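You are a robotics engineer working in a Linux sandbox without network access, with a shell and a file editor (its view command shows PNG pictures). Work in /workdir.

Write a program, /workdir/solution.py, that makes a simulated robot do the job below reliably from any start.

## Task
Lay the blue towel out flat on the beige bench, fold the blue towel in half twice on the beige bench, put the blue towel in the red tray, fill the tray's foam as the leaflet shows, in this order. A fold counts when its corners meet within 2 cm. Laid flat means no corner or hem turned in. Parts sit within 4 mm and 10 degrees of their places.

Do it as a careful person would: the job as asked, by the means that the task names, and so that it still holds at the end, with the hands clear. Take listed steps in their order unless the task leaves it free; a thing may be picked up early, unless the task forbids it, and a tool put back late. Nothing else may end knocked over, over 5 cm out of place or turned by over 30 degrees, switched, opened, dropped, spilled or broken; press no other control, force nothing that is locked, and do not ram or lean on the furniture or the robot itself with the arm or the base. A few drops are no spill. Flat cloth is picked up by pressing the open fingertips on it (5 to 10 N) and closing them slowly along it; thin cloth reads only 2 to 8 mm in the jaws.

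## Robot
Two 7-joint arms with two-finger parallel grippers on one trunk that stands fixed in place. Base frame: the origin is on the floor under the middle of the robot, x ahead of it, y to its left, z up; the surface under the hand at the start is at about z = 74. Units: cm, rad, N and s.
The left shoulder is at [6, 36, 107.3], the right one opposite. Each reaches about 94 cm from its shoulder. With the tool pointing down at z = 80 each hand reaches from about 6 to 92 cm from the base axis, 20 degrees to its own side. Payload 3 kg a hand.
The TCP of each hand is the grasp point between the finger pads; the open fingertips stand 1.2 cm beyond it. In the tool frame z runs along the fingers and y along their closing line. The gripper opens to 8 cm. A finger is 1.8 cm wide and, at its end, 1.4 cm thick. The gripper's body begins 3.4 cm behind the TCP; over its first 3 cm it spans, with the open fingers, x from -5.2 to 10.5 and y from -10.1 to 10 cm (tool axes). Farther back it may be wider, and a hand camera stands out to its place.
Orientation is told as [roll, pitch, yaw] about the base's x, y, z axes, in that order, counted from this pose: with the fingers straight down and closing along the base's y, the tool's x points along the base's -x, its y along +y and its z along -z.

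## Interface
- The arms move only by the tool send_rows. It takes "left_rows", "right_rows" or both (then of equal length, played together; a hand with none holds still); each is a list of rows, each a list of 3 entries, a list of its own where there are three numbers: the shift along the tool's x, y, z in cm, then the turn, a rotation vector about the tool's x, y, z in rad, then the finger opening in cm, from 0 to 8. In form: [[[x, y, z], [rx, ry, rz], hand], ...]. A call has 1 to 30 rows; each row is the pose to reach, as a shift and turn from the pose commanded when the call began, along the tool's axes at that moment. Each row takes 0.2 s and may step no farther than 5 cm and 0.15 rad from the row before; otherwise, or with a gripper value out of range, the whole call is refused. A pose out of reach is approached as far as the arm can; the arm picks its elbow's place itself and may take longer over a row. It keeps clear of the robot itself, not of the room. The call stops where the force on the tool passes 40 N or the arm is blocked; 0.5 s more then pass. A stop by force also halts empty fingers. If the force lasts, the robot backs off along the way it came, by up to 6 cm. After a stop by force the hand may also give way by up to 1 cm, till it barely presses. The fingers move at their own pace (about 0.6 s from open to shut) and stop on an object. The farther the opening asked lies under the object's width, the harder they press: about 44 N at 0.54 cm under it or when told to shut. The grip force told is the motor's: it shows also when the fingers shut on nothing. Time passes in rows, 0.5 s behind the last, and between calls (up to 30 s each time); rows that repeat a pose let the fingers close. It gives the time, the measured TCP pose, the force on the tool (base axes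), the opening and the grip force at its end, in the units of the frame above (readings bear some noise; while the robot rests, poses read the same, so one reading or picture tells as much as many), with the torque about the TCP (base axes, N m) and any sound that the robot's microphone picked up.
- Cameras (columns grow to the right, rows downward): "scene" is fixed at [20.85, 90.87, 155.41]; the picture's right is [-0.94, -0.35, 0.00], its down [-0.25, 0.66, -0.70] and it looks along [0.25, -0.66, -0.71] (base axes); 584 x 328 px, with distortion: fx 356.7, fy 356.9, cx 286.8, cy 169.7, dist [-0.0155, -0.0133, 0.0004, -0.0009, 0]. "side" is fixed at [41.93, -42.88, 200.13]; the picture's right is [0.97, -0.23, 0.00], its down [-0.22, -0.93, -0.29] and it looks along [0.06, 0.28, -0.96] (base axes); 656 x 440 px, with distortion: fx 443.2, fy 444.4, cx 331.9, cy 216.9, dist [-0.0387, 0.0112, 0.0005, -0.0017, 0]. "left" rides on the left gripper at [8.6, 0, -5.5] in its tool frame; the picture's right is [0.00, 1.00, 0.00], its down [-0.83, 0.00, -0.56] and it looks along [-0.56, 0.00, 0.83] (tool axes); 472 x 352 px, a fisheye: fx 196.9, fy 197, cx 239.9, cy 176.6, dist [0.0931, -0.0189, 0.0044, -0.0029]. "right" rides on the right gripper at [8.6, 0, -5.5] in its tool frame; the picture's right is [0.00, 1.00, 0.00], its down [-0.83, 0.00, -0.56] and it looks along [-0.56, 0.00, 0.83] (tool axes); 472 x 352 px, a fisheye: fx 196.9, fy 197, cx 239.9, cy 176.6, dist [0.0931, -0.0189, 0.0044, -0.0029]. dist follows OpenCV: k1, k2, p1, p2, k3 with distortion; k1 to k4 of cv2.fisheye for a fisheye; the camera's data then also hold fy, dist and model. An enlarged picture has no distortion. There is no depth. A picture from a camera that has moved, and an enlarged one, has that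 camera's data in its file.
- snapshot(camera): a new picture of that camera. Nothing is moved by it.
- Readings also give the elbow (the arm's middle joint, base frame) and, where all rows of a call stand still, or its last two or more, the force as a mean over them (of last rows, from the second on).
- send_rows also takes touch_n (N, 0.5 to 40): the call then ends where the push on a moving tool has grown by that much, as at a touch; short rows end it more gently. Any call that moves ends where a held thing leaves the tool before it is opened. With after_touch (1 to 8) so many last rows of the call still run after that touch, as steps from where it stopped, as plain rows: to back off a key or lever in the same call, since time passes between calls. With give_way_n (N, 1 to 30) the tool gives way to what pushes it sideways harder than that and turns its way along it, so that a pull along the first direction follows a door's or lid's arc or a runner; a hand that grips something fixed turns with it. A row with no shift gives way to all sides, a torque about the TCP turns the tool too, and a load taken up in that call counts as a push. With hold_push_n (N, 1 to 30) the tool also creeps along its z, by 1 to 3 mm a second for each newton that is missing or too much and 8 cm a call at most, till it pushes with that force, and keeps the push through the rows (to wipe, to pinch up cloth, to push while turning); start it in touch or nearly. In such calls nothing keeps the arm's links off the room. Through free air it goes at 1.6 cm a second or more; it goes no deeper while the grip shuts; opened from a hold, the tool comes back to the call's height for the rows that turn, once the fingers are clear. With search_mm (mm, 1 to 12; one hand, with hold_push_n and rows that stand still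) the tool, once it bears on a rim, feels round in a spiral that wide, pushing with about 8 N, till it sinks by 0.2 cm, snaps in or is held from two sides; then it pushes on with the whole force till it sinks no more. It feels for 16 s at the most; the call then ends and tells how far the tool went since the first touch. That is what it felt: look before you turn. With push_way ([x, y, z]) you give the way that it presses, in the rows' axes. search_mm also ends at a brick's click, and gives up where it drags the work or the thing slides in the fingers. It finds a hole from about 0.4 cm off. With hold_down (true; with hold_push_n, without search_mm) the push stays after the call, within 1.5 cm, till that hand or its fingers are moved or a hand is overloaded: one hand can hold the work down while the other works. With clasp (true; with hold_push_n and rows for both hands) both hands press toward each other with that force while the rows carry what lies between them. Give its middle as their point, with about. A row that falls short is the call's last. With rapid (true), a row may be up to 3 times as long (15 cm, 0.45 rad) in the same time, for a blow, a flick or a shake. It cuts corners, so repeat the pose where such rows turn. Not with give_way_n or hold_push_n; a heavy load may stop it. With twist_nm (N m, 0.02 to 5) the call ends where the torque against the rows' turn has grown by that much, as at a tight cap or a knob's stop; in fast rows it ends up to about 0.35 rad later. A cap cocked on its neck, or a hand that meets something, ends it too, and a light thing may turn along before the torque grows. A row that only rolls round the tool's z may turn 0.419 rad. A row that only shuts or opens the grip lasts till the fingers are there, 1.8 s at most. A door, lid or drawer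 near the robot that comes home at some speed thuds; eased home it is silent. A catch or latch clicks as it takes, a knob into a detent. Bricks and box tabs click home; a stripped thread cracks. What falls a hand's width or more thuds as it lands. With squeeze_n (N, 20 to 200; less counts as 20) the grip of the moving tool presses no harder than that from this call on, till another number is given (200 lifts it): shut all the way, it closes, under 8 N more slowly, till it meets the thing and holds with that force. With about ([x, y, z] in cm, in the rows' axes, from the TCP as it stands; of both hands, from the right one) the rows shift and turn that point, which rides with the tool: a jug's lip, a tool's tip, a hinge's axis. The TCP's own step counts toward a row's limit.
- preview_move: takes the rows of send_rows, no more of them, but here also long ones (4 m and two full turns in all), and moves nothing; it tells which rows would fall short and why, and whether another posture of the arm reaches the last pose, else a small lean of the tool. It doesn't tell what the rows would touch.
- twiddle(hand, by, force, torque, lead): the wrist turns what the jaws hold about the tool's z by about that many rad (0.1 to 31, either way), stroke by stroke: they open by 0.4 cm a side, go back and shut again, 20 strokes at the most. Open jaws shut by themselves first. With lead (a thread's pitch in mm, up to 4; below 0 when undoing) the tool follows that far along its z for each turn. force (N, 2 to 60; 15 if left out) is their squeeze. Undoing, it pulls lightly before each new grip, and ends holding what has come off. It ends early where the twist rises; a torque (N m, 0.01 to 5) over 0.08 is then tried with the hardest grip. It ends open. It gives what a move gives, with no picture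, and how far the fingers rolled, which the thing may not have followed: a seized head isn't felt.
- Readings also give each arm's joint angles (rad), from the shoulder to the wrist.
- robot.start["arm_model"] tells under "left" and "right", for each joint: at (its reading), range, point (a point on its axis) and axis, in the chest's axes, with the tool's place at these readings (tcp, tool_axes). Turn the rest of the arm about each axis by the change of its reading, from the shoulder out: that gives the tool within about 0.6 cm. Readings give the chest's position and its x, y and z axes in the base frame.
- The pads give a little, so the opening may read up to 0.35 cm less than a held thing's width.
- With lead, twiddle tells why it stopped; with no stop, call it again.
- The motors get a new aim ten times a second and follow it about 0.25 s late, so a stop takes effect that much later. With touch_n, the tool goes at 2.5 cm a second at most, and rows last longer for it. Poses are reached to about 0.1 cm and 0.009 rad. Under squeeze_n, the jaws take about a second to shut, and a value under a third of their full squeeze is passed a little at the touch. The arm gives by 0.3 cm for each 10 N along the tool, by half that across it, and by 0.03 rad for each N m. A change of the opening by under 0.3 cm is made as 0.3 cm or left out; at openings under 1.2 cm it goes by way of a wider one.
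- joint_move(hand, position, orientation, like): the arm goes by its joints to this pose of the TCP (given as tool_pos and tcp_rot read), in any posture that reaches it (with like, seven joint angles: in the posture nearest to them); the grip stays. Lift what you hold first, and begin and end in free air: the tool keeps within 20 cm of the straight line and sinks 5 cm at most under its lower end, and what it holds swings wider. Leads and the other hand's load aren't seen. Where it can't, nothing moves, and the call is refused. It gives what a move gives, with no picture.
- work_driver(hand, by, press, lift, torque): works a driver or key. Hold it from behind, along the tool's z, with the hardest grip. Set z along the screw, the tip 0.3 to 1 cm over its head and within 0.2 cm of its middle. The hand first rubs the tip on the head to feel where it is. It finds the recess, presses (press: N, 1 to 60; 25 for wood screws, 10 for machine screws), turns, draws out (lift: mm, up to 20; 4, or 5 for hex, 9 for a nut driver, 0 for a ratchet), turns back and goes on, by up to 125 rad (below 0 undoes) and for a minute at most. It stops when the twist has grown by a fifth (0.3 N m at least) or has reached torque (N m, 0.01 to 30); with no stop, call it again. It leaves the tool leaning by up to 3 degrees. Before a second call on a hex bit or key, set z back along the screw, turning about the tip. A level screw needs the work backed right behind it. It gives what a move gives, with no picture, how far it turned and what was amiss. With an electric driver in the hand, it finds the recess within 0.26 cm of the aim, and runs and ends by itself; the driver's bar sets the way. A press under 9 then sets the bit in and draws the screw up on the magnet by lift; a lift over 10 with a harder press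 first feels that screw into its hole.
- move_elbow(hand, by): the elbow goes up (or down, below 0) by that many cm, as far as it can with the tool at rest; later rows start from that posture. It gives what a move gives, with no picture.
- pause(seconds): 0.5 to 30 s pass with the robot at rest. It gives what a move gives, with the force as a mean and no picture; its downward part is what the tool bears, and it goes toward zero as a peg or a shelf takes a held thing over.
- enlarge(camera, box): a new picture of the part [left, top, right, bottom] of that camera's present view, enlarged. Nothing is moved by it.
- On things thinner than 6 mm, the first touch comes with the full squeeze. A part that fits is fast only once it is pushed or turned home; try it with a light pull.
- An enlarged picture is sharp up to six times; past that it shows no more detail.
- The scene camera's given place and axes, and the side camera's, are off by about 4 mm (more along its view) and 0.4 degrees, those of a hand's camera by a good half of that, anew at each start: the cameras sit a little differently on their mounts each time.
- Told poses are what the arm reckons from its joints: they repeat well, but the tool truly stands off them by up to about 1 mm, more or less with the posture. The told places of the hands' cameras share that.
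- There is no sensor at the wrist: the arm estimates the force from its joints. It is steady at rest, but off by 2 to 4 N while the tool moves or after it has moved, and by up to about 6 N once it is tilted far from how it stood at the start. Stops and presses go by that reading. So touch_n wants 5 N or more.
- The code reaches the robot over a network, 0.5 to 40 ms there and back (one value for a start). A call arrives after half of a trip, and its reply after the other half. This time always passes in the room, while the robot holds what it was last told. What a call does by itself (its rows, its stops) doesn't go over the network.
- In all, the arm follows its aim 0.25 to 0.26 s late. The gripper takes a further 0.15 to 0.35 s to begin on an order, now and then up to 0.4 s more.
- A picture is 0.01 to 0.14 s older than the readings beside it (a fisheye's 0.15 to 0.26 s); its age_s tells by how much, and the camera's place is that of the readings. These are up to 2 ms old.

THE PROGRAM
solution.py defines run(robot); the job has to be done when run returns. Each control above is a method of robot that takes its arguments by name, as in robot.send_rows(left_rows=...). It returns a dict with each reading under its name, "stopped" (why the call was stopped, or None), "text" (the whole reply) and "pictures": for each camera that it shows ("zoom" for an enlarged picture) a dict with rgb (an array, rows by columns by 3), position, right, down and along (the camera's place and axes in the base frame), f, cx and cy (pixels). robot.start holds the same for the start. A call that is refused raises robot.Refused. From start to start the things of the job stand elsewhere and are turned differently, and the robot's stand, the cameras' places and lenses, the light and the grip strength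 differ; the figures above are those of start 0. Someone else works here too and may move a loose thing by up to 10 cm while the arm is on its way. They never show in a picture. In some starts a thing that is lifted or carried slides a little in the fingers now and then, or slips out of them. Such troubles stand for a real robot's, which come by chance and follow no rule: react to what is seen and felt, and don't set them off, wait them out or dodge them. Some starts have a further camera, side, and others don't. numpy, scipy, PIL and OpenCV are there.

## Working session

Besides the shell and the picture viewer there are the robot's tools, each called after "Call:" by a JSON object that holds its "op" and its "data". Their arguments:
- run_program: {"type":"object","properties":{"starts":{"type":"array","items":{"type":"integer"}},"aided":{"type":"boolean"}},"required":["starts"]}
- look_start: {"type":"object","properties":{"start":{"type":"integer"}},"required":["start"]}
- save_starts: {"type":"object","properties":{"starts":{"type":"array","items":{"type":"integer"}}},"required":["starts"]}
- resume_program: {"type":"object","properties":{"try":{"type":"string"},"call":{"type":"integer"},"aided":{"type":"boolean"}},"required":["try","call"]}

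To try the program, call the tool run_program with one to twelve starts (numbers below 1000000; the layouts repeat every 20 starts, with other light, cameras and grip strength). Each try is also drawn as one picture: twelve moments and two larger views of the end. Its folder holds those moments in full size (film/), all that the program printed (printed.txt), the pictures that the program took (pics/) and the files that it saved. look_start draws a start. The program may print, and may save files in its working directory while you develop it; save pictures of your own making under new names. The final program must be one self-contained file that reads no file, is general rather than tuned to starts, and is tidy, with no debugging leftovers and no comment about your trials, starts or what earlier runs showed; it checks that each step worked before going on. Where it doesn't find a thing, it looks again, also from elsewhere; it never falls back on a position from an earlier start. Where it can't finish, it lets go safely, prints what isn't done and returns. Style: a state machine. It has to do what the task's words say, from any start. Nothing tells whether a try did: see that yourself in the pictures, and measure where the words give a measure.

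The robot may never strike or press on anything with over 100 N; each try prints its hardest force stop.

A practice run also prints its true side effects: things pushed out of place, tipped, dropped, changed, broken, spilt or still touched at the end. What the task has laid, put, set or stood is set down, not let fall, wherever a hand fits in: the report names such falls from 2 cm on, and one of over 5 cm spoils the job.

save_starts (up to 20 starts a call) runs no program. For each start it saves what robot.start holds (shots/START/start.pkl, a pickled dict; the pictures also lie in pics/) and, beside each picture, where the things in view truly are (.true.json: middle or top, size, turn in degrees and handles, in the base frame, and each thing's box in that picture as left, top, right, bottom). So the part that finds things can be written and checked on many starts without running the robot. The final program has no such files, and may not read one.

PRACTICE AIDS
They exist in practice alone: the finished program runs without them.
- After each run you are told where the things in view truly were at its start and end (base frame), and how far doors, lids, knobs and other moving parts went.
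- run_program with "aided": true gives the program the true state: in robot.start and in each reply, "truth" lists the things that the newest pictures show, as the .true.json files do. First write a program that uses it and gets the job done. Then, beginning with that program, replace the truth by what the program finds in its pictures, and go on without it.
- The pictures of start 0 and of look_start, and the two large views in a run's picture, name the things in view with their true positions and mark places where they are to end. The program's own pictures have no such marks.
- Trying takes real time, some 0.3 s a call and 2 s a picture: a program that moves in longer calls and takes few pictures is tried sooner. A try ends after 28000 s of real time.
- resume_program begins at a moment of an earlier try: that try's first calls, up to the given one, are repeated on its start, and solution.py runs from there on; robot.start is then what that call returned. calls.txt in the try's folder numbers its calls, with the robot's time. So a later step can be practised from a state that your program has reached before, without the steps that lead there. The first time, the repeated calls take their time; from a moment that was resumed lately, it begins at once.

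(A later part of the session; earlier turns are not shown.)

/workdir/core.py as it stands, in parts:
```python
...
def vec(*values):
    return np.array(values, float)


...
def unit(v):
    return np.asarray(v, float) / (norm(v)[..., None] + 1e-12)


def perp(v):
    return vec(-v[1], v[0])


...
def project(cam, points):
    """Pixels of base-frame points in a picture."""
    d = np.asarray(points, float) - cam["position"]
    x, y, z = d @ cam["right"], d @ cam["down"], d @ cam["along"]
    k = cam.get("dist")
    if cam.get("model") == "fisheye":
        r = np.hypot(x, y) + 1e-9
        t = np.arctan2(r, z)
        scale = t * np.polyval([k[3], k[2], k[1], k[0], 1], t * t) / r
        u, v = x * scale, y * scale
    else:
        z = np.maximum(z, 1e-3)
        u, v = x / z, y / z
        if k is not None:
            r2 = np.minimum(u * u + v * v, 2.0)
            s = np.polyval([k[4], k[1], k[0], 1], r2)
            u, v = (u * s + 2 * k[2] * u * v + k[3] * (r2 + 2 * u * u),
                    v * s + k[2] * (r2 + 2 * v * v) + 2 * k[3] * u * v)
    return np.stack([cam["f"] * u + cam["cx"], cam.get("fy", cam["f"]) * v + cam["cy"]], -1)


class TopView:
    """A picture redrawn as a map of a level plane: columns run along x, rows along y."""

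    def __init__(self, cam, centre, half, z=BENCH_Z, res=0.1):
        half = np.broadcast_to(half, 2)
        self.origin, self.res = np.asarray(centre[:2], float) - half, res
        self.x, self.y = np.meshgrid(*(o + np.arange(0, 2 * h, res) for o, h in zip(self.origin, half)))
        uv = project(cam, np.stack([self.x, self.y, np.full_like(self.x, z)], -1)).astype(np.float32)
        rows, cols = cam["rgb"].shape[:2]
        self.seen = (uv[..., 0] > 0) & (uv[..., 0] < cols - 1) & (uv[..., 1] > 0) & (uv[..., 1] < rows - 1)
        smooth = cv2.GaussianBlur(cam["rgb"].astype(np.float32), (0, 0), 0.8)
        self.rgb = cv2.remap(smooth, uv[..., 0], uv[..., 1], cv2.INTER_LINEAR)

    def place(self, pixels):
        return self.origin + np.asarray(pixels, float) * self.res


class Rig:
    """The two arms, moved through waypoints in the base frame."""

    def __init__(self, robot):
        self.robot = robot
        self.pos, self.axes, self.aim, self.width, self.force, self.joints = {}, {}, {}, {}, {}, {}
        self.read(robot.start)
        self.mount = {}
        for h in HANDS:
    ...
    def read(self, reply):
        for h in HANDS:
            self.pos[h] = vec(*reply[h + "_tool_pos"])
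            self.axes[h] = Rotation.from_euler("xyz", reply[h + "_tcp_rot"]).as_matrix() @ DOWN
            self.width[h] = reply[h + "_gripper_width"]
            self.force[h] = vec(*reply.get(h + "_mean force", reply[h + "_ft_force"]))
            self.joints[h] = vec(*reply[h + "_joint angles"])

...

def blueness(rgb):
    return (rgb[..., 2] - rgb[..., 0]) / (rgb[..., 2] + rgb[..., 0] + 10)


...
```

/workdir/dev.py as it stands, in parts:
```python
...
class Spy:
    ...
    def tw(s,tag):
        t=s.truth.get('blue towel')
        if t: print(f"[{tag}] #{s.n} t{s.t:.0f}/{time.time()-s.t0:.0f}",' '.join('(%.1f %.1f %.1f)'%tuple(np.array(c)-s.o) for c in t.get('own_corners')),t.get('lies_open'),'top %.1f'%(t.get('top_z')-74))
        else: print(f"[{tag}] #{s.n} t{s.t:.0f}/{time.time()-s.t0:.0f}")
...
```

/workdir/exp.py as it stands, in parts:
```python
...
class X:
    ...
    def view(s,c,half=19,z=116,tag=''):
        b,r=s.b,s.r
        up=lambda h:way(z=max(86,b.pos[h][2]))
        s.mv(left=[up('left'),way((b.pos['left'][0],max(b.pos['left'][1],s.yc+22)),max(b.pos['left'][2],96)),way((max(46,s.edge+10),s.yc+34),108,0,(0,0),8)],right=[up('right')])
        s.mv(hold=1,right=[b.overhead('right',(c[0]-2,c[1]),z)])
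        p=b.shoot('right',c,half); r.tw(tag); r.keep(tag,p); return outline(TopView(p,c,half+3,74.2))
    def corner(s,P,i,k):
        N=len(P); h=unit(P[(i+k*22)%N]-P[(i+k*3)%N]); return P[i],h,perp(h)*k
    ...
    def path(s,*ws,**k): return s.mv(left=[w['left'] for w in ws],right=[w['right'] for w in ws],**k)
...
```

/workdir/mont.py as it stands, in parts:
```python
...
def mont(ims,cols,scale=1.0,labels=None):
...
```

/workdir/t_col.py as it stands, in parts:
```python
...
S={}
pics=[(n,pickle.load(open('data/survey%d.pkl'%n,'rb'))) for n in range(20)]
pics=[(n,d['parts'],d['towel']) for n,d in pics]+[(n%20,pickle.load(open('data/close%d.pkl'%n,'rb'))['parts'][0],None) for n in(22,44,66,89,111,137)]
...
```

View /workdir/start0/pics/000_side.png

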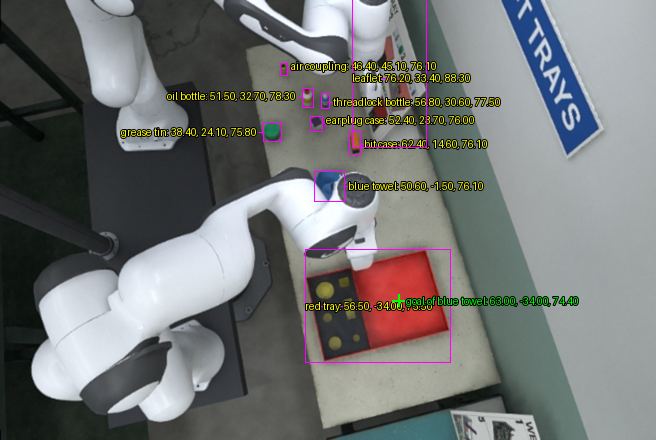

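View /workdir/start0/pics/000_scene.png

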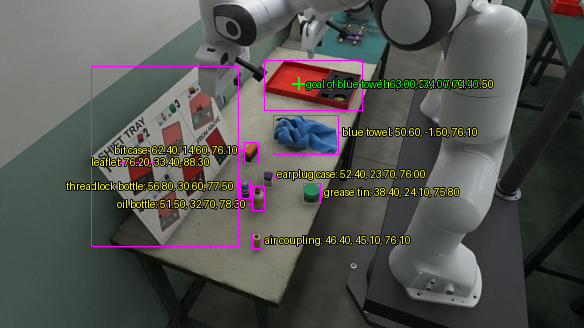

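```bash
cd /workdir; cat > tmp/v.py <<'E'
import sys; sys.path.insert(0,'/workdir')
from core import *; import pickle; from mont import mont
ims=[]
for n in (22,44,66,89):
    d=pickle.load(open('data/close%d.pkl'%n,'rb'))
    ims+=[d['wide'][0]['rgb'][...,::-1].copy(),d['parts'][0]['rgb'][...,::-1].copy()]
cv2.imwrite('tmp/a.png',mont(ims,4))
T=pickle.load(open('data/truth.pkl','rb')); print(T[0])
d=pickle.load(open('data/survey0.pkl','rb')); print({k:(v['position'],v['rgb'].shape) for k,v in d.items() if isinstance(v,dict) and 'rgb' in v})
E
python tmp/v.py; nproc
```

```text
{'blue towel': {'name': 'blue towel', 'centre': [50.6, -1.5, 76.1], 'corners': [[61.7, -4.2, 75.8], [56.4, 5.3, 75.9], [36.6, 2.3, 74.5], [39.8, -8.2, 75.3]], 'top_z': 80.0, 'own_corners': [[53.5, 1.0, 74.1], [61.7, -4.2, 75.8], [54.1, -10.4, 74.1], [37.4, 3.6, 74.1]], 'lies_open': 0.3, 'box': [33, -57, 181, 118]}, 'beige bench_top': {'name': 'beige bench', 'top': [59.7, -2.0, 74.0], 'size': [118.0, 47.5], 'yaw': -90.0}, 'red tray_top': {'name': 'red tray', 'top': [63.0, -34.0, 74.4], 'size': [22.2, 21.4], 'yaw': -90.0}, 'grease tin': {'name': 'grease tin', 'centre': [38.4, 24.1, 75.8], 'size': [4.9, 4.9, 3.6], 'yaw': -108.0, 'tilt': 0, 'foot_top_z': [74.0, 77.6], 'box': [250, -67, 295, -34]}, 'oil bottle': {'name': 'oil bottle', 'centre': [51.5, 32.7, 78.3], 'size': [3.2, 3.2, 8.6], 'yaw': -66.0, 'tilt': 0, 'foot_top_z': [74.0, 82.6], 'box': [307, 16, 348, 49]}, 'threadlock bottle': {'name': 'threadlock bottle', 'centre': [56.8, 30.6, 77.5], 'size': [2.3, 2.3, 7.1], 'yaw': -89.0, 'tilt': 0, 'foot_top_z': [74.0, 81.1], 'box': [296, 57, 321, 75]}, 'bit case': {'name': 'bit case', 'centre': [62.4, 14.6, 76.1], 'size': [5.4, 2.2, 4.2], 'yaw': -94.0, 'tilt': 0, 'foot_top_z': [74.0, 78.2], 'box': [187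, 89, 224, 110]}, 'earplug case': {'name': 'earplug case', 'centre': [52.4, 23.7, 76.0], 'size': [2.6, 2.6, 4.0], 'yaw': 13.0, 'tilt': 0, 'foot_top_z': [74.0, 78.0], 'box': [253, 21, 277, 45]}, 'air coupling': {'name': 'air coupling', 'centre': [46.4, 45.1, 76.1], 'size': [2.1, 2.1, 4.2], 'yaw': 60.0, 'tilt': 0, 'foot_top_z': [74.0, 78.2], 'box': [376, 3, 411, 33]}, 'leaflet': {'name': 'leaflet', 'centre': [76.2, 33.4, 88.3], 'size': [42.0, 14.5, 28.7], 'yaw': -91.0, 'tilt': 0, 'foot_top_z': [74.0, 102.7], 'box': [165, 131, 469, 323]}, 'red tray': {'name': 'red tray', 'centre': [56.5, -34.0, 75.5], 'size': [23.0, 35.0, 3.0], 'yaw': -90.0, 'tilt': 0, 'foot_top_z': [74.0, 77.0], 'box': [-3, -17, 107, 168]}}
{'towel': (array([ 48.7 ,  -1.51, 111.9 ]), (472, 472, 3)), 'towel_f': (array([ 48.7 ,  -1.51, 111.9 ]), (352, 472, 3)), 'parts': (array([ 45.63,  30.99, 117.99]), (472, 472, 3)), 'parts_f': (array([ 45.63,  30.99, 117.99]), (352, 472, 3)), 'foam': (array([ 45.55, -34.01, 101.73]), (472, 472, 3))}
2
```

View /workdir/tmp/a.png

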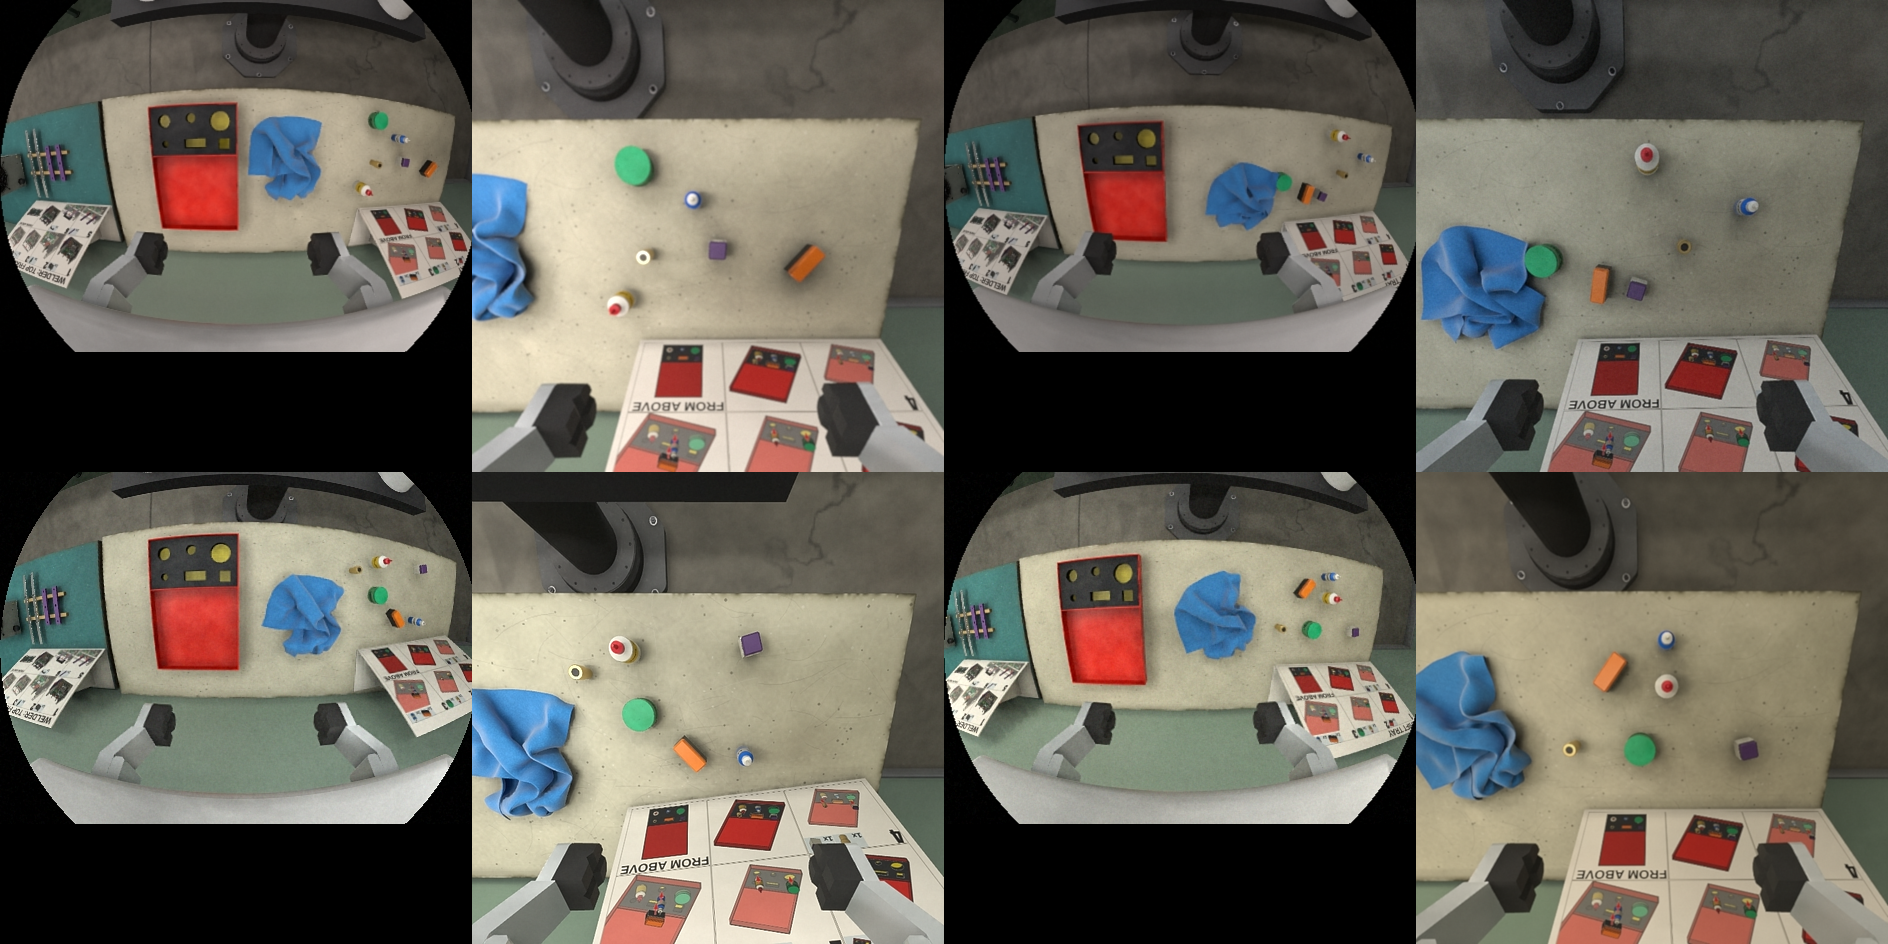

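```bash
cd /workdir; cat > tmp/v.py <<'E'
import sys; sys.path.insert(0,'/workdir')
from core import *; import pickle; from mont import mont
ims=[]
for n in (22,89):
    d=pickle.load(open('data/close%d.pkl'%n,'rb'))
    for k in ('grease tin','oil bottle','threadlock bottle','bit case','earplug case','air coupling'):
        if k not in d: continue
        cam=d[k][0]; im=cam['rgb'][...,::-1].copy(); t=d['T'][k]; c=vec(*t['centre'][:2]); r=t['size'][1]/2
        side=perp(unit(cam['position'][:2]-c))
        for z in range(0,9):
            u,v=project(cam,[*(c+side*r),74+z]).astype(int); cv2.circle(im,(int(u),int(v)),2,(255,0,255),-1); cv2.putText(im,str(z),(int(u)+5,int(v)),0,.4,(255,0,255))
        ims.append(im)
cv2.imwrite('tmp/a.png',mont(ims,6,.66))
E
python tmp/v.py
```

```text
(no output)
```

View /workdir/tmp/a.png

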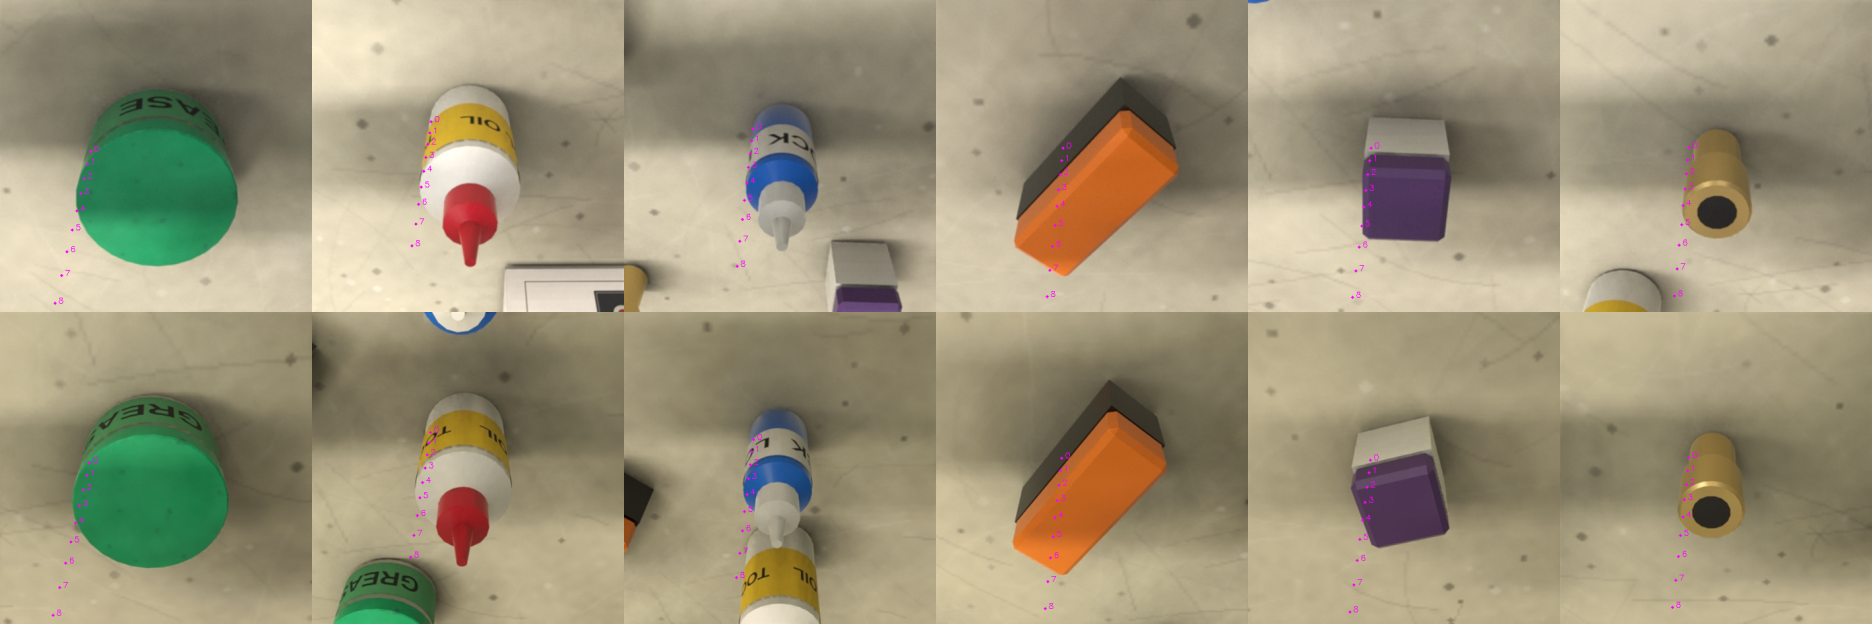

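```bash
cd /workdir; python t_col.py; mkdir -p src; python - <<'E'
s=open('core.py').read()
a=s.index('class TopView'); b=s.index('class Rig'); c=s.index('def blueness')
open('src/0_base.py','w').write(s[:a].rstrip()+'\n')
open('src/2_rig.py','w').write(s[b:c].rstrip()+'\n')
E
python - <<'E'
import pickle,numpy as np
np.set_printoptions(precision=0,suppress=True,linewidth=220)
T=pickle.load(open('/workdir/data/truth.pkl','rb'))
for n in range(20):
    t=T[n]; e=t['beige bench_top']['top'][0]-23.75; ty=t['red tray']['centre'][1]+11.5
    print(n,round(e),ty,' '.join('%s(%.0f,%.0f|%.0f)'%(k[:3],t[k]['centre'][0]-e,t[k]['centre'][1]-ty,np.hypot(t[k]['centre'][0]-6,t[k]['centre'][1]-36)) for k in ('oil bottle','grease tin','bit case','threadlock bottle','air coupling','earplug case')),'towel',np.array(t['blue towel']['centre'][:2])-[e,ty])
E
```

```text
bench                  26 [ -0.04  -0.19 114.01] [  0.02  -0.15 131.91] [  0.07  -0.08 163.95]
grease tin77.6         26 [-1.24 -0.27  0.69] [-1.05 -0.24  0.81] [-0.81 -0.19  0.94]
oil bottle81.4         26 [0.94 0.11 0.5 ] [1.16 0.2  0.55] [1.32 0.24 0.81]
threadlock bottle79    26 [-0.79  0.17  0.61] [-0.44  0.56  0.76] [-0.06  0.71  1.11]
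bit case78.2           26 [ 0.42 -0.86  0.74] [ 0.54 -0.61  0.97] [ 0.61 -0.28  1.19]
earplug case78         26 [0.13 0.42 0.61] [0.18 0.5  0.76] [0.27 0.6  0.89]
air coupling78.2       25 [-0.02 -0.19  0.36] [0.01 0.05 0.57] [0.1  0.1  0.82]
air coupling77         26 [ 0.06 -0.38  0.71] [ 0.11 -0.3   0.76] [ 0.13 -0.13  0.84]
oil bottle77.5         26 [-0.01 -0.81  0.53] [ 0.11 -0.53  0.75] [0.16 0.09 1.43]
leaflet                26 [-0.01  0.06  0.78] [0.   0.07 1.2 ] [0.13 0.09 1.35]
floor                  26 [-0.02  0.03  0.54] [-0.    0.05  0.6 ] [0.01 0.06 0.67]
towel                  20 [ nan  nan 0.54] [nan nan nan] [nan nan nan]
tray                   1 [1.13 0.01 0.65] [1.13 0.01 0.65] [1.13 0.01 0.65]
0 36 -22.5 oil(16,55|46) gre(2,47|35) bit(26,37|60) thr(21,53|51) air(10,68|41) ear(16,46|48) towel [15. 21.]
1 36 -17.5 oil(6,36|40) gre(11,51|41) bit(5,69|39) thr(22,45|53) air(30,28|65) ear(5,42|37) towel [26. 21.]
2 41 -12.5 oil(25,36|62) gre(6,40|42) bit(19,65|57) thr(10,48|45) air(18,40|54) ear(17,51|52) towel [19. 14.]
3 46 -12.5 oil(16,42|57) gre(14,64|56) bit(26,39|67) thr(13,48|54) air(26,64|68) ear(1,47|41) towel [21. 22.]
4 46 -17.5 oil(5,49|45) gre(19,33|63) bit(23,42|64) thr(11,64|52) air(17,55|57) ear(24,48|64) towel [25. 23.]
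5 31 -22.5 oil(20,34|51) gre(26,62|51) bit(10,63|35) thr(26,38|54) air(4,34|37) ear(14,54|39) towel [25. 20.]
6 31 -12.5 oil(7,38|34) gre(16,39|42) bit(23,47|48) thr(23,56|48) air(10,31|39) ear(6,56|32) towel [25. 19.]
7 36 -22.5 oil(16,39|50) gre(14,66|44) bit(10,33|47) thr(18,47|49) air(18,32|55) ear(28,38|61) towel [23. 18.]
8 26 -12.5 oil(17,69|43) gre(16,56|37) bit(5,61|28) thr(41,29|65) air(20,46|40) ear(25,41|46) towel [17. 19.]
9 36 -22.5 oil(12,52|43) gre(22,48|53) bit(10,44|43) thr(6,52|37) air(22,37|56) ear(22,65|52) towel [21. 21.]
10 36 -22.5 oil(8,62|38) gre(26,40|59) bit(11,53|42) thr(19,39|53) air(2,66|33) ear(24,47|55) towel [27. 15.]
11 31 -27.5 oil(3,49|31) gre(27,55|52) bit(3,65|28) thr(2,36|39) air(14,49|42) ear(12,56|38) towel [23. 19.]
12 41 -22.5 oil(24,44|61) gre(13,63|48) bit(14,45|50) thr(23,54|59) air(23,35|62) ear(15,38|54) towel [23. 19.]
13 36 -27.5 oil(6,60|36) gre(14,50|46) bit(14,62|44) thr(26,49|57) air(6,66|36) ear(26,61|56) towel [26. 16.]
14 36 -17.5 oil(5,43|37) gre(16,58|46) bit(4,50|35) thr(20,49|50) air(13,67|45) ear(23,38|55) towel [25. 23.]
15 36 -7.5 oil(15,61|48) gre(17,68|53) bit(11,39|41) thr(4,47|34) air(15,54|46) ear(12,47|42) towel [19. 18.]
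16 41 -12.5 oil(17,57|52) gre(6,35|43) bit(22,46|57) thr(24,57|60) air(18,35|55) ear(8,57|44) towel [16. 22.]
17 26 -12.5 oil(8,53|29) gre(23,56|44) bit(10,62|34) thr(13,40|34) air(7,27|35) ear(8,44|29) towel [29. 16.]
18 26 -7.5 oil(6,40|26) gre(14,48|34) bit(12,58|35) thr(16,37|36) air(29,64|53) ear(21,32|43) towel [30. 18.]
19 41 -17.5 oil(13,68|50) gre(25,63|61) bit(26,48|61) thr(17,42|54) air(15,37|53) ear(17,57|52) towel [28. 25.]/workdir/t_col.py:17: RuntimeWarning: divide by zero encountered in divide
  if c is not None: c=c/w+.08; S.setdefault(k,[]).append(np.r_[np.log(c[[0,2]]/c[1]),c.mean()])
/workdir/t_col.py:17: RuntimeWarning: invalid value encountered in divide
  if c is not None: c=c/w+.08; S.setdefault(k,[]).append(np.r_[np.log(c[[0,2]]/c[1]),c.mean()])
numpy/lib/_function_base_impl.py:4671: RuntimeWarning: invalid value encountered in subtract
  diff_b_a = subtract(b, a)
```

```bash
cd /workdir; cat > src/0_base.py <<'E'
"""Spreads and folds the blue towel, stows it in the red tray and fills the tray's foam."""
from collections import Counter
from dataclasses import dataclass
from typing import Callable

import cv2
import numpy as np
from scipy.ndimage import gaussian_filter1d, map_coordinates
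from scipy.optimize import least_squares
from scipy.spatial.transform import Rotation

HANDS = ("left", "right")
SIGN = {"left": 1.0, "right": -1.0}
SHOULDER = {"left": np.array([6.0, 36.0, 107.3]), "right": np.array([6.0, -36.0, 107.3])}
DOWN = np.diag([-1.0, 1.0, -1.0])
BENCH_Z, POCKET_Z, FOAM_Z = 74.0, 74.5, 76.26
TOWEL_SIDE = 33.3


class Setback(Exception):
    """A step did not come off; the state machine decides how to go on."""


def need(condition, complaint):
    if not condition:
        raise Setback(complaint)


# ---------------------------------------------------------------- geometry

def vec(*values):
    return np.array(values, float)


AHEAD, LEFT = vec(1, 0), vec(0, 1)


def norm(v):
    return np.linalg.norm(v, axis=-1)


def unit(v):
    return np.asarray(v, float) / (norm(v)[..., None] + 1e-12)


def perp(v):
    return vec(-v[1], v[0])


def heading(v):
    return float(np.arctan2(v[1], v[0]))


def towards(angle):
    return vec(np.cos(angle), np.sin(angle))


def wrap(angle, period=2 * np.pi):
    return (angle + period / 2) % period - period / 2


def bearing(hand, xy):
    return heading(np.asarray(xy)[:2] - SHOULDER[hand][:2])


def grid(*ranges):
    return np.stack(np.meshgrid(*ranges, indexing="ij"), -1)


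def posed(points, pose):
    """Points of a thing that stands at pose [x, y, z, yaw]."""
    c, s = towards(pose[3])
    return np.asarray(points) @ np.array([[c, s, 0], [-s, c, 0], [0, 0, 1]]) + pose[:3]


def box_distance(offsets, half):
    """Signed distance from a box about the origin."""
    out = np.abs(offsets) - half
    return norm(np.maximum(out, 0)) + np.minimum(out.max(-1), 0)


def frame(yaw, lean=(0.0, 0.0)):
    """Tool axes: fingers down, turned by yaw, then leant by a level rotation vector."""
    turn = Rotation.from_rotvec([lean[0], lean[1], 0]) * Rotation.from_rotvec([0, 0, yaw])
    return turn.as_matrix() @ DOWN


def leaning(side, angle):
    """The lean that takes the gripper's body toward a side."""
    return perp(unit(side)) * angle


def way(xy=None, z=None, yaw=None, lean=None, grip=None):
    """A waypoint [x, y, z, yaw, lean x, lean y, opening]; what is left out stays as it is."""
    blank = (np.nan, np.nan)
    parts = (*(blank if xy is None else xy[:2]), z, yaw, *(blank if lean is None else lean), grip)
    return np.array([np.nan if v is None else v for v in parts], float)


def turned(*profile):
    """Points on a body of revolution, from (height, radius) pairs."""
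    return np.array([[*(r * towards(a)), z] for z, r in profile for a in np.arange(32) * np.pi / 16])


def boxed(*profile):
    """Points round a block, from (height, half length, half width)."""
    rim = [(i, j) for i in np.linspace(-1, 1, 9) for j in np.linspace(-1, 1, 9) if 1 in (abs(i), abs(j))]
    return np.array([[i * a, j * b, z] for z, a, b in profile for i, j in rim])


COMPASS = np.array([towards(a) for a in np.arange(24) * np.pi / 12]).T


# ---------------------------------------------------------------- the things of the job

@dataclass(eq=False)
class Part:
    name: str
    colour: Callable        # which tints belong to its coloured portion
    marker: np.ndarray      # points on that portion
    body: np.ndarray        # points on all of it
    grip: float             # height of the TCP over its foot
    pocket: tuple           # its place in the tray: x, y, yaw
    hole: tuple             # the pocket's radius, or its half length and half width
    period: float = 0.0     # the turn after which it looks the same; 0 if it is round

    @property
    def width(self):
        return 2 * self.body[:, 1].max()

    @property
    def height(self):
        return self.body[:, 2].max()


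OIL = Part("oil bottle", lambda u, v: (u > 0.6) & (v > -0.15), turned((5.95, 0.74), (7.07, 0.74), (8.6, 0.1)),
           turned((0, 1.58), (2.5, 1.58), (5, 1.58), (7.1, 0.74), (8, 0.3), (8.6, 0.1)), 5.3, (-13.5, -7.5, 0), (1.67,))
TIN = Part("grease tin", lambda u, v: (u < -0.62) & (v < 0.05), turned((2.8, 2.4), (3.6, 2.4)),
           turned((0, 2.35), (2.5, 2.4), (3.6, 2.4)), 3.5, (-13.0, 7.0, 0), (2.45,))
BITS = Part("bit case", lambda u, v: (u > 0.3) & (v < -0.25), boxed((2.42, 2.6, 1.0), (4.05, 2.6, 1.0), (4.2, 2.45, 0.85)),
            boxed((0, 2.65, 1.08), (2.5, 2.65, 1.08), (4.2, 2.65, 1.08)), 3.5, (-7.5, 0.53, np.pi / 2), (2.76, 1.19), np.pi)
LOCK = Part("threadlock bottle", lambda u, v: (u < -0.3) & (v > 0.42), turned((3.95, 1.15), (4.03, 1.15)),
            turned((0, 1.15), (2, 1.15), (4, 1.15), (5.8, 0.7), (7.1, 0.15)), 3.9, (-14.0, -0.37, 0), (1.22,))
COUPLING = Part("air coupling", lambda u, v: (u > 0.05) & (u < 0.3) & (v < -0.2),
                turned((0, 0.78), (2.77, 1.03), (4.05, 1.03), (4.2, 0.88)),
                turned((0, 0.8), (2.5, 1.03), (4.2, 1.03)), 3.6, (-7.5, -7.5, 0), (0.93,))
PLUGS = Part("earplug case", lambda u, v: (u > 0) & (u < 0.5) & (v > 0.3), boxed((2.82, 1.19, 1.19), (3.85, 1.19, 1.19), (4, 1.04, 1.04)),
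             boxed((0, 1.28, 1.28), (2.5, 1.28, 1.28), (4, 1.28, 1.28)), 3.5, (-7.2, 8.0, 0), (1.39, 1.39), np.pi / 2)
LEAFLET_ORDER = (OIL, TIN, BITS, LOCK, COUPLING, PLUGS)
TRAY = boxed((0, 17.5, 11.5), (3, 17.5, 11.5))
COMPARTMENT = vec(6.5, 0, 0.4)
LEAFLET = np.array([[14.5 * up, along, 28.7 * up] for up in np.linspace(0, 1, 20) for along in np.linspace(0, 42, 22)])


def pocket_of(part, tray):
    return vec(*posed([*part.pocket[:2], POCKET_Z - BENCH_Z], tray), tray[3] + part.pocket[2])
E
cat > src/1_see.py <<'E'
# ---------------------------------------------------------------- seeing

def project(cam, points):
    """Pixels of base-frame points in a picture."""
    d = np.asarray(points, float) - cam["position"]
    x, y, z = d @ cam["right"], d @ cam["down"], d @ cam["along"]
    if cam.get("model") == "fisheye":
        r = np.hypot(x, y) + 1e-9
        t = np.arctan2(r, z)
        scale = t * np.polyval([*cam["dist"][3::-1], 1], t * t) / r
    else:
        scale = 1 / np.maximum(z, 1e-3)
    return np.stack([cam["f"] * x * scale + cam["cx"], cam.get("fy", cam["f"]) * y * scale + cam["cy"]], -1)


class TopView:
    """A picture redrawn as a map of a level plane: columns run along x, rows along y."""

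    def __init__(self, cam, centre, half, z=BENCH_Z, res=0.1):
        half = np.broadcast_to(half, 2)
        self.eye, self.origin, self.z, self.res = vec(*cam["position"]), vec(*centre[:2]) - half, z, res
        self.xy = np.stack(np.meshgrid(*(o + np.arange(0, 2 * h, res) for o, h in zip(self.origin, half))), -1)
        uv = project(cam, np.dstack([self.xy, np.full(self.xy.shape[:2], z)])).astype(np.float32)
        self.seen = ((uv > 0) & (uv < np.array(cam["rgb"].shape[1::-1]) - 1)).all(-1)
        smooth = cv2.GaussianBlur(cam["rgb"].astype(np.float32), (0, 0), 0.8)
        self.rgb = cv2.remap(smooth, uv[..., 0], uv[..., 1], cv2.INTER_LINEAR)

    def place(self, pixels):
        return self.origin + np.asarray(pixels, float) * self.res

    def cast(self, points):
        """Where points in space show on the map."""
        d = np.asarray(points, float) - self.eye
        return self.eye[:2] + d[..., :2] * (self.z - self.eye[2]) / np.minimum(d[..., 2:], -1.0)

    def sample(self, image, points):
        pixels = (self.cast(points) - self.origin) / self.res
        return map_coordinates(image, [pixels[..., 1], pixels[..., 0]], order=1, mode="nearest")

    def silhouette(self, points, margin=0.0):
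        pixels = np.clip((self.cast(points) - self.origin) / self.res, -9999, 9999).astype(np.int32)
        mask, hull = np.zeros(self.seen.shape, np.uint8), cv2.convexHull(pixels)
        cv2.fillConvexPoly(mask, hull, 1)
        cv2.polylines(mask, [hull], True, 1, 1 + int(2 * margin / self.res))
        return mask > 0

    def tint(self, paper):
        """Redness and blueness against green, as seen beside the bench's own colour."""
        c = np.log(self.rgb / paper + 0.08)
        return c[..., 0] - c[..., 1], c[..., 2] - c[..., 1]

    def patches(self, mask, least, speck=0.0, gap=0.0):
        """The rims of a mask's patches of at least that area, largest first."""
        mask = (mask & self.seen).astype(np.uint8)
        for operation, size in ((cv2.MORPH_OPEN, speck), (cv2.MORPH_CLOSE, gap)):
            kernel = cv2.getStructuringElement(cv2.MORPH_ELLIPSE, (int(size / self.res) | 1,) * 2)
            mask = cv2.morphologyEx(mask, operation, kernel)
        rims = sorted(cv2.findContours(mask, cv2.RETR_EXTERNAL, cv2.CHAIN_APPROX_NONE)[0], key=cv2.contourArea)
        return [self.place(rim[:, 0]) for rim in rims[::-1] if cv2.contourArea(rim) * self.res ** 2 > least]

    def match(self, rim, shape, z, yaws):
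        """The pose at height z in which a shape best fills a rim, and the mean misfit."""
        reach = (rim @ COMPASS).max(0) + self.res / 2
        level = z + shape[:, 2].mean()
        scale = (self.eye[2] - level) / (self.eye[2] - self.z)
        guess = self.eye[:2] + (rim.mean(0) - self.eye[:2]) * scale

        def misfit(p):
            return ((self.cast(posed(shape, vec(p[0], p[1], z, p[2]))) @ COMPASS).max(0) - reach) * scale

        yaw = min(yaws, key=lambda a: misfit([*guess, a]).std())
        fit = least_squares(lambda p: np.r_[misfit(p), 0.02 * (p[2] - yaw)], [*guess, yaw],
                            loss="soft_l1", f_scale=0.05, max_nfev=30)
        return vec(fit.x[0], fit.x[1], z, fit.x[2]), np.abs(fit.fun).mean()


def bench_colour(view):
    palest = view.rgb.min(-1)
    low, high = np.percentile(palest[view.seen], [60, 80])
    return np.median(view.rgb[view.seen & (palest >= low) & (palest <= high)], 0)


def blueness(rgb):
    return (rgb[..., 2] - rgb[..., 0]) / (rgb[..., 2] + rgb[..., 0] + 10)


def red_patches(view, paper):
    u, v = view.tint(paper)
    return view.patches((u > 0.45) & (v > -0.3), 150, gap=1.0)


def sharpest(view, shade, lines, across):
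    """Which of the lines has the greatest rise of shade across it."""
    rise = view.sample(shade, lines + across) - view.sample(shade, lines - across)
    rise = np.median(rise, -1) + 0.3 * rise.mean(-1)
    return np.unravel_index(rise.argmax(), rise.shape)


def find_bench(view, tray):
    """The bench's front edge, its left end and the pose of the leaflet's lower right corner."""
    shade = np.log(view.rgb[..., 2] + 5)
    xs, ys = tray[0] - 16 - np.arange(0, 15, 0.1), tray[1] + np.arange(60, 105, 0.1)
    edge = xs[sharpest(view, shade, grid(xs, tray[1] + np.arange(45, 75), [BENCH_Z])[:, :, 0], vec(0.4, 0, 0))]
    end = ys[sharpest(view, shade, grid(edge + np.arange(2, 22), ys, [BENCH_Z])[:, :, 0].swapaxes(0, 1), vec(0, -0.4, 0))]
    shade = shade + 2 * np.log((view.rgb[..., 2] + 5) / (view.rgb[..., 1] + 5))
    feet = grid(edge + np.arange(20, 44, 0.2), [end - 25], [BENCH_Z], np.arange(-0.25, 0.25, 0.01)).reshape(-1, 4)
    line = np.outer(np.arange(-15, 10, 0.5), [0, 1, 0])
    foot = feet[sharpest(view, shade, np.array([posed(line, f) for f in feet]), vec(0.35, 0, 0))]
    corners = posed(np.outer(np.arange(-36, 0, 0.2), [0, 1, 0]), foot)
    side = posed(np.outer(np.linspace(0.03, 0.4, 30), LEAFLET[-1] * [1, 0, 1]), vec(0, 0, 0, foot[3]))
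    return edge, end, vec(*corners[sharpest(view, shade, corners[:, None] + side, vec(0, 0.35, 0))], foot[3])


def find_parts(view, paper, hidden, floors):
    """Poses of the upright parts that a view shows; floors gives the height to look for each at."""
    u, v = view.tint(paper)
    found, hidden = {}, hidden.copy()
    for part in sorted(floors, key=lambda p: (p is COUPLING, p is not OIL)):
        yaws = np.arange(0, part.period, 0.26) if part.period else [0.0]
        rims = view.patches(part.colour(u, v) & ~hidden, 0.8, speck=0.25, gap=0.4)[:4]
        fits = [view.match(rim, part.marker, floors[part], yaws) for rim in rims]
        pose, misfit = min(fits, key=lambda fit: fit[1], default=(None, np.inf))
        if misfit < 0.1 + 0.004 * (view.eye[2] - BENCH_Z):
            found[part] = pose
            hidden |= view.silhouette(posed(part.body, pose), 0.3)
        globals().get('DBG', lambda *a: 0)(part, pose, misfit)
    return found


def pocket_distance(part, xy, tray):
    """Signed distance of level points from a pocket's wall."""
    pocket = pocket_of(part, tray)
    along = towards(pocket[3])
    offsets = (xy - pocket[:2]) @ np.array([along, perp(along)]).T
    return box_distance(offsets, part.hole) if part.period else norm(offsets) - part.hole[0]


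def pocket_rays(view, tray, parts):
    """For each empty pocket in view, the sight lines that graze what shows of its yellow floor."""
    yellow = view.rgb[..., :2].min(-1) - view.rgb[..., 2]
    rays = {}
    for part in parts:
        near = (pocket_distance(part, view.xy, tray) < 0.8) & view.seen
        floor = yellow[near & (yellow > 12)]
        if floor.size * view.res ** 2 > 0.4:
            for rim in view.patches(near & (yellow > 0.45 * np.median(floor)), 0.3)[:1]:
                rays[part] = np.c_[rim, np.full(len(rim), view.z)][::2] - view.eye
    return rays


def pocket_misfit(eye, rays, tray):
    """How far such sight lines miss their pocket's rim or the foot of its wall."""
    return np.concatenate([np.maximum(*(pocket_distance(part, (eye + r * (z - eye[2]) / r[:, 2:])[:, :2], tray)
                                        for z in (FOAM_Z, POCKET_Z))) for part, r in rays.items()])
E
cat > tmp/t.py <<'E'
import pickle,time
exec(open('src/0_base.py').read()); exec(open('src/1_see.py').read())
np.set_printoptions(precision=2,suppress=True,linewidth=220)
T=pickle.load(open('data/truth.pkl','rb'))
for n in(22,44,66,89,111,137):
    d=pickle.load(open('data/close%d.pkl'%n,'rb')); v=TopView(d['wide'][0],(55,-10),(32,50),76,.2); paper=bench_colour(v); R=red_patches(v,paper)
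    print(n,paper,len(R),v.match(R[0],TRAY,74,[0]),d['T']['red tray']['centre'])
pics=[(n,pickle.load(open('data/survey%d.pkl'%n,'rb'))['parts']) for n in range(20)]+[(n%20,pickle.load(open('data/close%d.pkl'%n,'rb'))['parts'][0]) for n in(22,44,66,89,111,137)]
for n,cam in pics:
    t=T[n]; e=t['beige bench_top']['top'][0]-23.75; tray=vec(*t['red tray']['centre'][:2],74,0); t0=time.time()
    v=TopView(cam,(e+20,tray[1]+65),(30,40)); paper=bench_colour(v); edge,end,lf=find_bench(v,tray); L=t['leaflet']; a=np.radians(L['yaw']+90); c=posed([-7.25,-21,0],vec(*L['centre'][:2],74,a))
    print(n,'%.1f %.1f'%(edge-e,end-tray[1]-91),lf-[*c,a],end=' ')
    def DBG(p,pose,m):
        q=t[p.name]; print('|%s %.2f'%(p.name[:3],m), 'None' if pose is None else '%.1f'%norm(pose[:2]-q['centre'][:2])+(' %.0f'%np.degrees(wrap(pose[3]-np.radians(q['yaw']),p.period)) if p.period else ''),end='')
    hid=v.silhouette(posed(LEAFLET,lf),.5)
    for rim in v.patches(blueness(v.rgb)>.2,25): hid|=v.silhouette(np.c_[rim,np.full(len(rim),74)],.2)
    find_parts(v,paper,hid,{p:74 for p in LEAFLET_ORDER}); print(' %.1fs'%(time.time()-t0))
E
python tmp/t.py
```

```text
22 [163.06 151.49 131.44] 1 (array([ 67.13, -24.63,  74.  ,   0.  ]), np.float64(3.278912183947129)) [61.5, -24.0, 75.5]
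44 [128.67 121.24 105.64] 1 (array([ 66.19, -29.06,  74.  ,   0.  ]), np.float64(1.465062382932598)) [66.5, -29.0, 75.5]
66 [169.14 165.67 143.02] 1 (array([ 51.61, -23.84,  74.  ,   0.  ]), np.float64(0.3055148514958046)) [51.5, -24.0, 75.5]
89 [176.77 171.04 144.61] 1 (array([ 56.51, -34.  ,  74.  ,  -0.  ]), np.float64(0.40580796783323037)) [56.5, -34.0, 75.5]
111 [159.95 153.88 130.23] 1 (array([ 51.58, -38.98,  74.  ,  -0.  ]), np.float64(0.2780928903539628)) [51.5, -39.0, 75.5]
137 [155.36 147.06 124.81] 1 (array([ 45.79, -24.22,  74.  ,  -0.01]), np.float64(0.08773350773415188)) [46.5, -24.0, 75.5]
0 -1.1 0.2 [-0.26 10.67  0.   -0.  ] |oil 0.04 0.5|gre 0.02 0.5|bit 0.08 0.6 -1|thr 0.14 0.7|ear 0.08 0.6 -1|air 0.06 0.6 0.3s
1 -0.6 0.8 [ 0.61 10.87  0.   -0.01] |oil 0.06 0.0|gre 0.04 0.2|bit 0.03 0.3 -1|thr 0.10 0.1|ear 0.07 0.1 -1|air 0.69 1.8 0.2s
2 -1.2 0.7 [ 0.05 10.6   0.    0.  ] |oil 0.15 0.4|gre 0.05 0.6|bit 0.04 0.3 0|thr 0.18 0.5|ear 0.11 0.3 0|air 0.50 1.4 0.3s
3 -0.5 0.4 [-0.15 11.2   0.    0.  ] |oil 0.20 0.6|gre 0.09 0.1|bit 0.11 0.6 -1|thr 0.22 0.5|ear 0.14 0.4 -4|air 0.13 0.4 0.3s
4 -0.2 0.4 [ 0.4  10.73  0.    0.01] |oil 0.03 0.3|gre inf None|bit 0.09 0.2 1|thr 0.12 0.3|ear 0.11 0.2 -3|air 0.13 0.2 0.3s
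5 -1.1 1.4 [ 1.07 10.7   0.    0.  ] |oil 0.19 0.3|gre 0.02 0.3|bit 0.05 0.4 -0|thr 0.19 0.3|ear 0.06 0.1 0|air 0.25 0.1 0.3s
6 -0.6 0.9 [-1.02 10.48  0.   -0.01] |oil 0.09 0.2|gre 0.06 0.2|bit 0.07 0.2 1|thr 0.16 0.1|ear 0.05 0.1 -2|air 0.19 0.2 0.3s
7 -1.4 0.6 [-0.52 11.    0.   -0.01] |oil 0.10 0.5|gre 0.02 0.6|bit 0.09 0.5 -2|thr 0.22 0.8|ear 0.14 0.7 0|air 0.12 0.7 0.3s
8 -7.3 0.4 [ 0.26 10.47  0.    0.01] |oil 0.08 0.4|gre 0.05 0.2|bit 0.03 0.3 1|thr inf None|ear 0.16 0.2 -2|air 0.51 1.2 0.3s
9 -0.8 0.6 [ 0.45 10.7   0.    0.  ] |oil 0.01 0.2|gre 0.03 0.3|bit 0.17 0.3 2|thr 0.02 0.3|ear 0.08 0.1 -3|air 0.10 0.3 0.3s
10 -1.1 0.7 [-0.05 10.6   0.    0.  ] |oil 0.06 0.3|gre 0.05 0.4|bit 0.04 0.3 -1|thr 0.13 0.4|ear 0.10 0.3 1|air 0.05 0.3 0.3s
11 -0.9 0.6 [ 0.35 10.3   0.    0.  ] |oil 0.09 0.4|gre 0.05 0.4|bit 0.06 0.2 -1|thr 0.16 0.5|ear 0.10 0.3 -10|air inf None 0.3s
12 -1.0 1.3 [ 0.38 10.8   0.   -0.01] |oil 0.10 0.1|gre 0.04 0.4|bit 0.08 0.3 0|thr 0.19 0.1|ear 0.12 0.1 3|air 0.16 0.2 0.3s
13 -0.2 0.4 [ 1.48 10.46  0.   -0.  ] |oil 0.04 0.5|gre 0.04 0.4|bit 0.04 0.4 1|thr 0.13 0.4|ear 0.10 0.4 -1|air 0.04 0.5 0.3s
14 -0.3 0.6 [ 0.6  10.52  0.   -0.01] |oil 0.06 0.4|gre 0.02 0.5|bit 0.04 0.4 -1|thr 0.14 0.3|ear 0.12 0.5 1|air 0.06 0.5 0.3s
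15 -0.4 0.6 [ 0.44 10.63  0.    0.01] |oil 0.05 0.3|gre 0.02 0.2|bit 0.09 0.3 1|thr 0.10 0.3|ear 0.07 0.3 -2|air 0.05 0.3 0.2s
16 -0.5 0.3 [ 0.27 10.67  0.   -0.  ] |oil 0.13 0.1|gre inf None|bit 0.11 0.0 -0|thr 0.30 0.5|ear 0.10 0.2 -2|air 0.17 0.3 0.3s
17 -7.1 0.0 [-0.81 10.09  0.   -0.  ] |oil 0.03 0.5|gre 0.04 0.5|bit 0.05 0.5 -1|thr 0.14 0.5|ear 0.11 0.5 -1|air 0.45 0.7 0.3s
18 -7.7 0.7 [ 0.42 10.27  0.    0.02] |oil 0.07 0.5|gre 0.04 0.3|bit 0.06 0.3 -1|thr 0.09 0.4|ear 0.12 0.5 0|air 0.08 0.2 0.3s
19 -0.8 0.6 [ 0.41 10.57  0.    0.01] |oil 0.07 0.1|gre 0.03 0.2|bit 0.06 0.1 -1|thr 0.17 0.1|ear 0.09 0.0 -0|air 0.41 1.1 0.2s
2 -0.8 0.9 [ 0.45 10.8   0.    0.  ] |oil 0.20 0.1|gre 0.10 0.1|bit 0.06 0.2 1|thr inf None|ear 0.18 0.1 3|air inf None 0.2s
4 -0.9 0.5 [-0.07 10.42  0.    0.  ] |oil 0.08 0.2|gre inf None|bit 0.09 0.3 1|thr 0.20 0.2|ear 0.13 0.2 -2|air 0.12 0.2 0.3s
6 -0.6 0.2 [-1.64 10.59  0.    0.  ] |oil 0.11 0.1|gre 0.23 0.2|bit 0.06 0.2 0|thr 0.23 0.4|ear 0.12 0.1 -2|air 0.52 1.5 0.3s
9 -0.9 0.2 [-0.05 10.7   0.    0.  ] |oil 0.09 0.3|gre 0.09 0.3|bit 0.11 0.3 1|thr 0.34 0.5|ear 0.20 0.4 -0|air 0.48 1.1 0.2s
11 -0.9 0.5 [ 0.15 10.6   0.    0.  ] |oil 0.08 0.2|gre 0.03 0.2|bit 0.06 0.2 -0|thr 0.14 0.3|ear 0.12 0.2 -10|air inf None 0.2s
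17 -7.3 0.5 [-0.94 10.79  0.    0.01] |oil 0.06 0.1|gre 0.03 0.1|bit 0.05 0.0 2|thr 0.20 0.1|ear 0.13 0.2 -0|air 0.36 0.7 0.2s
```

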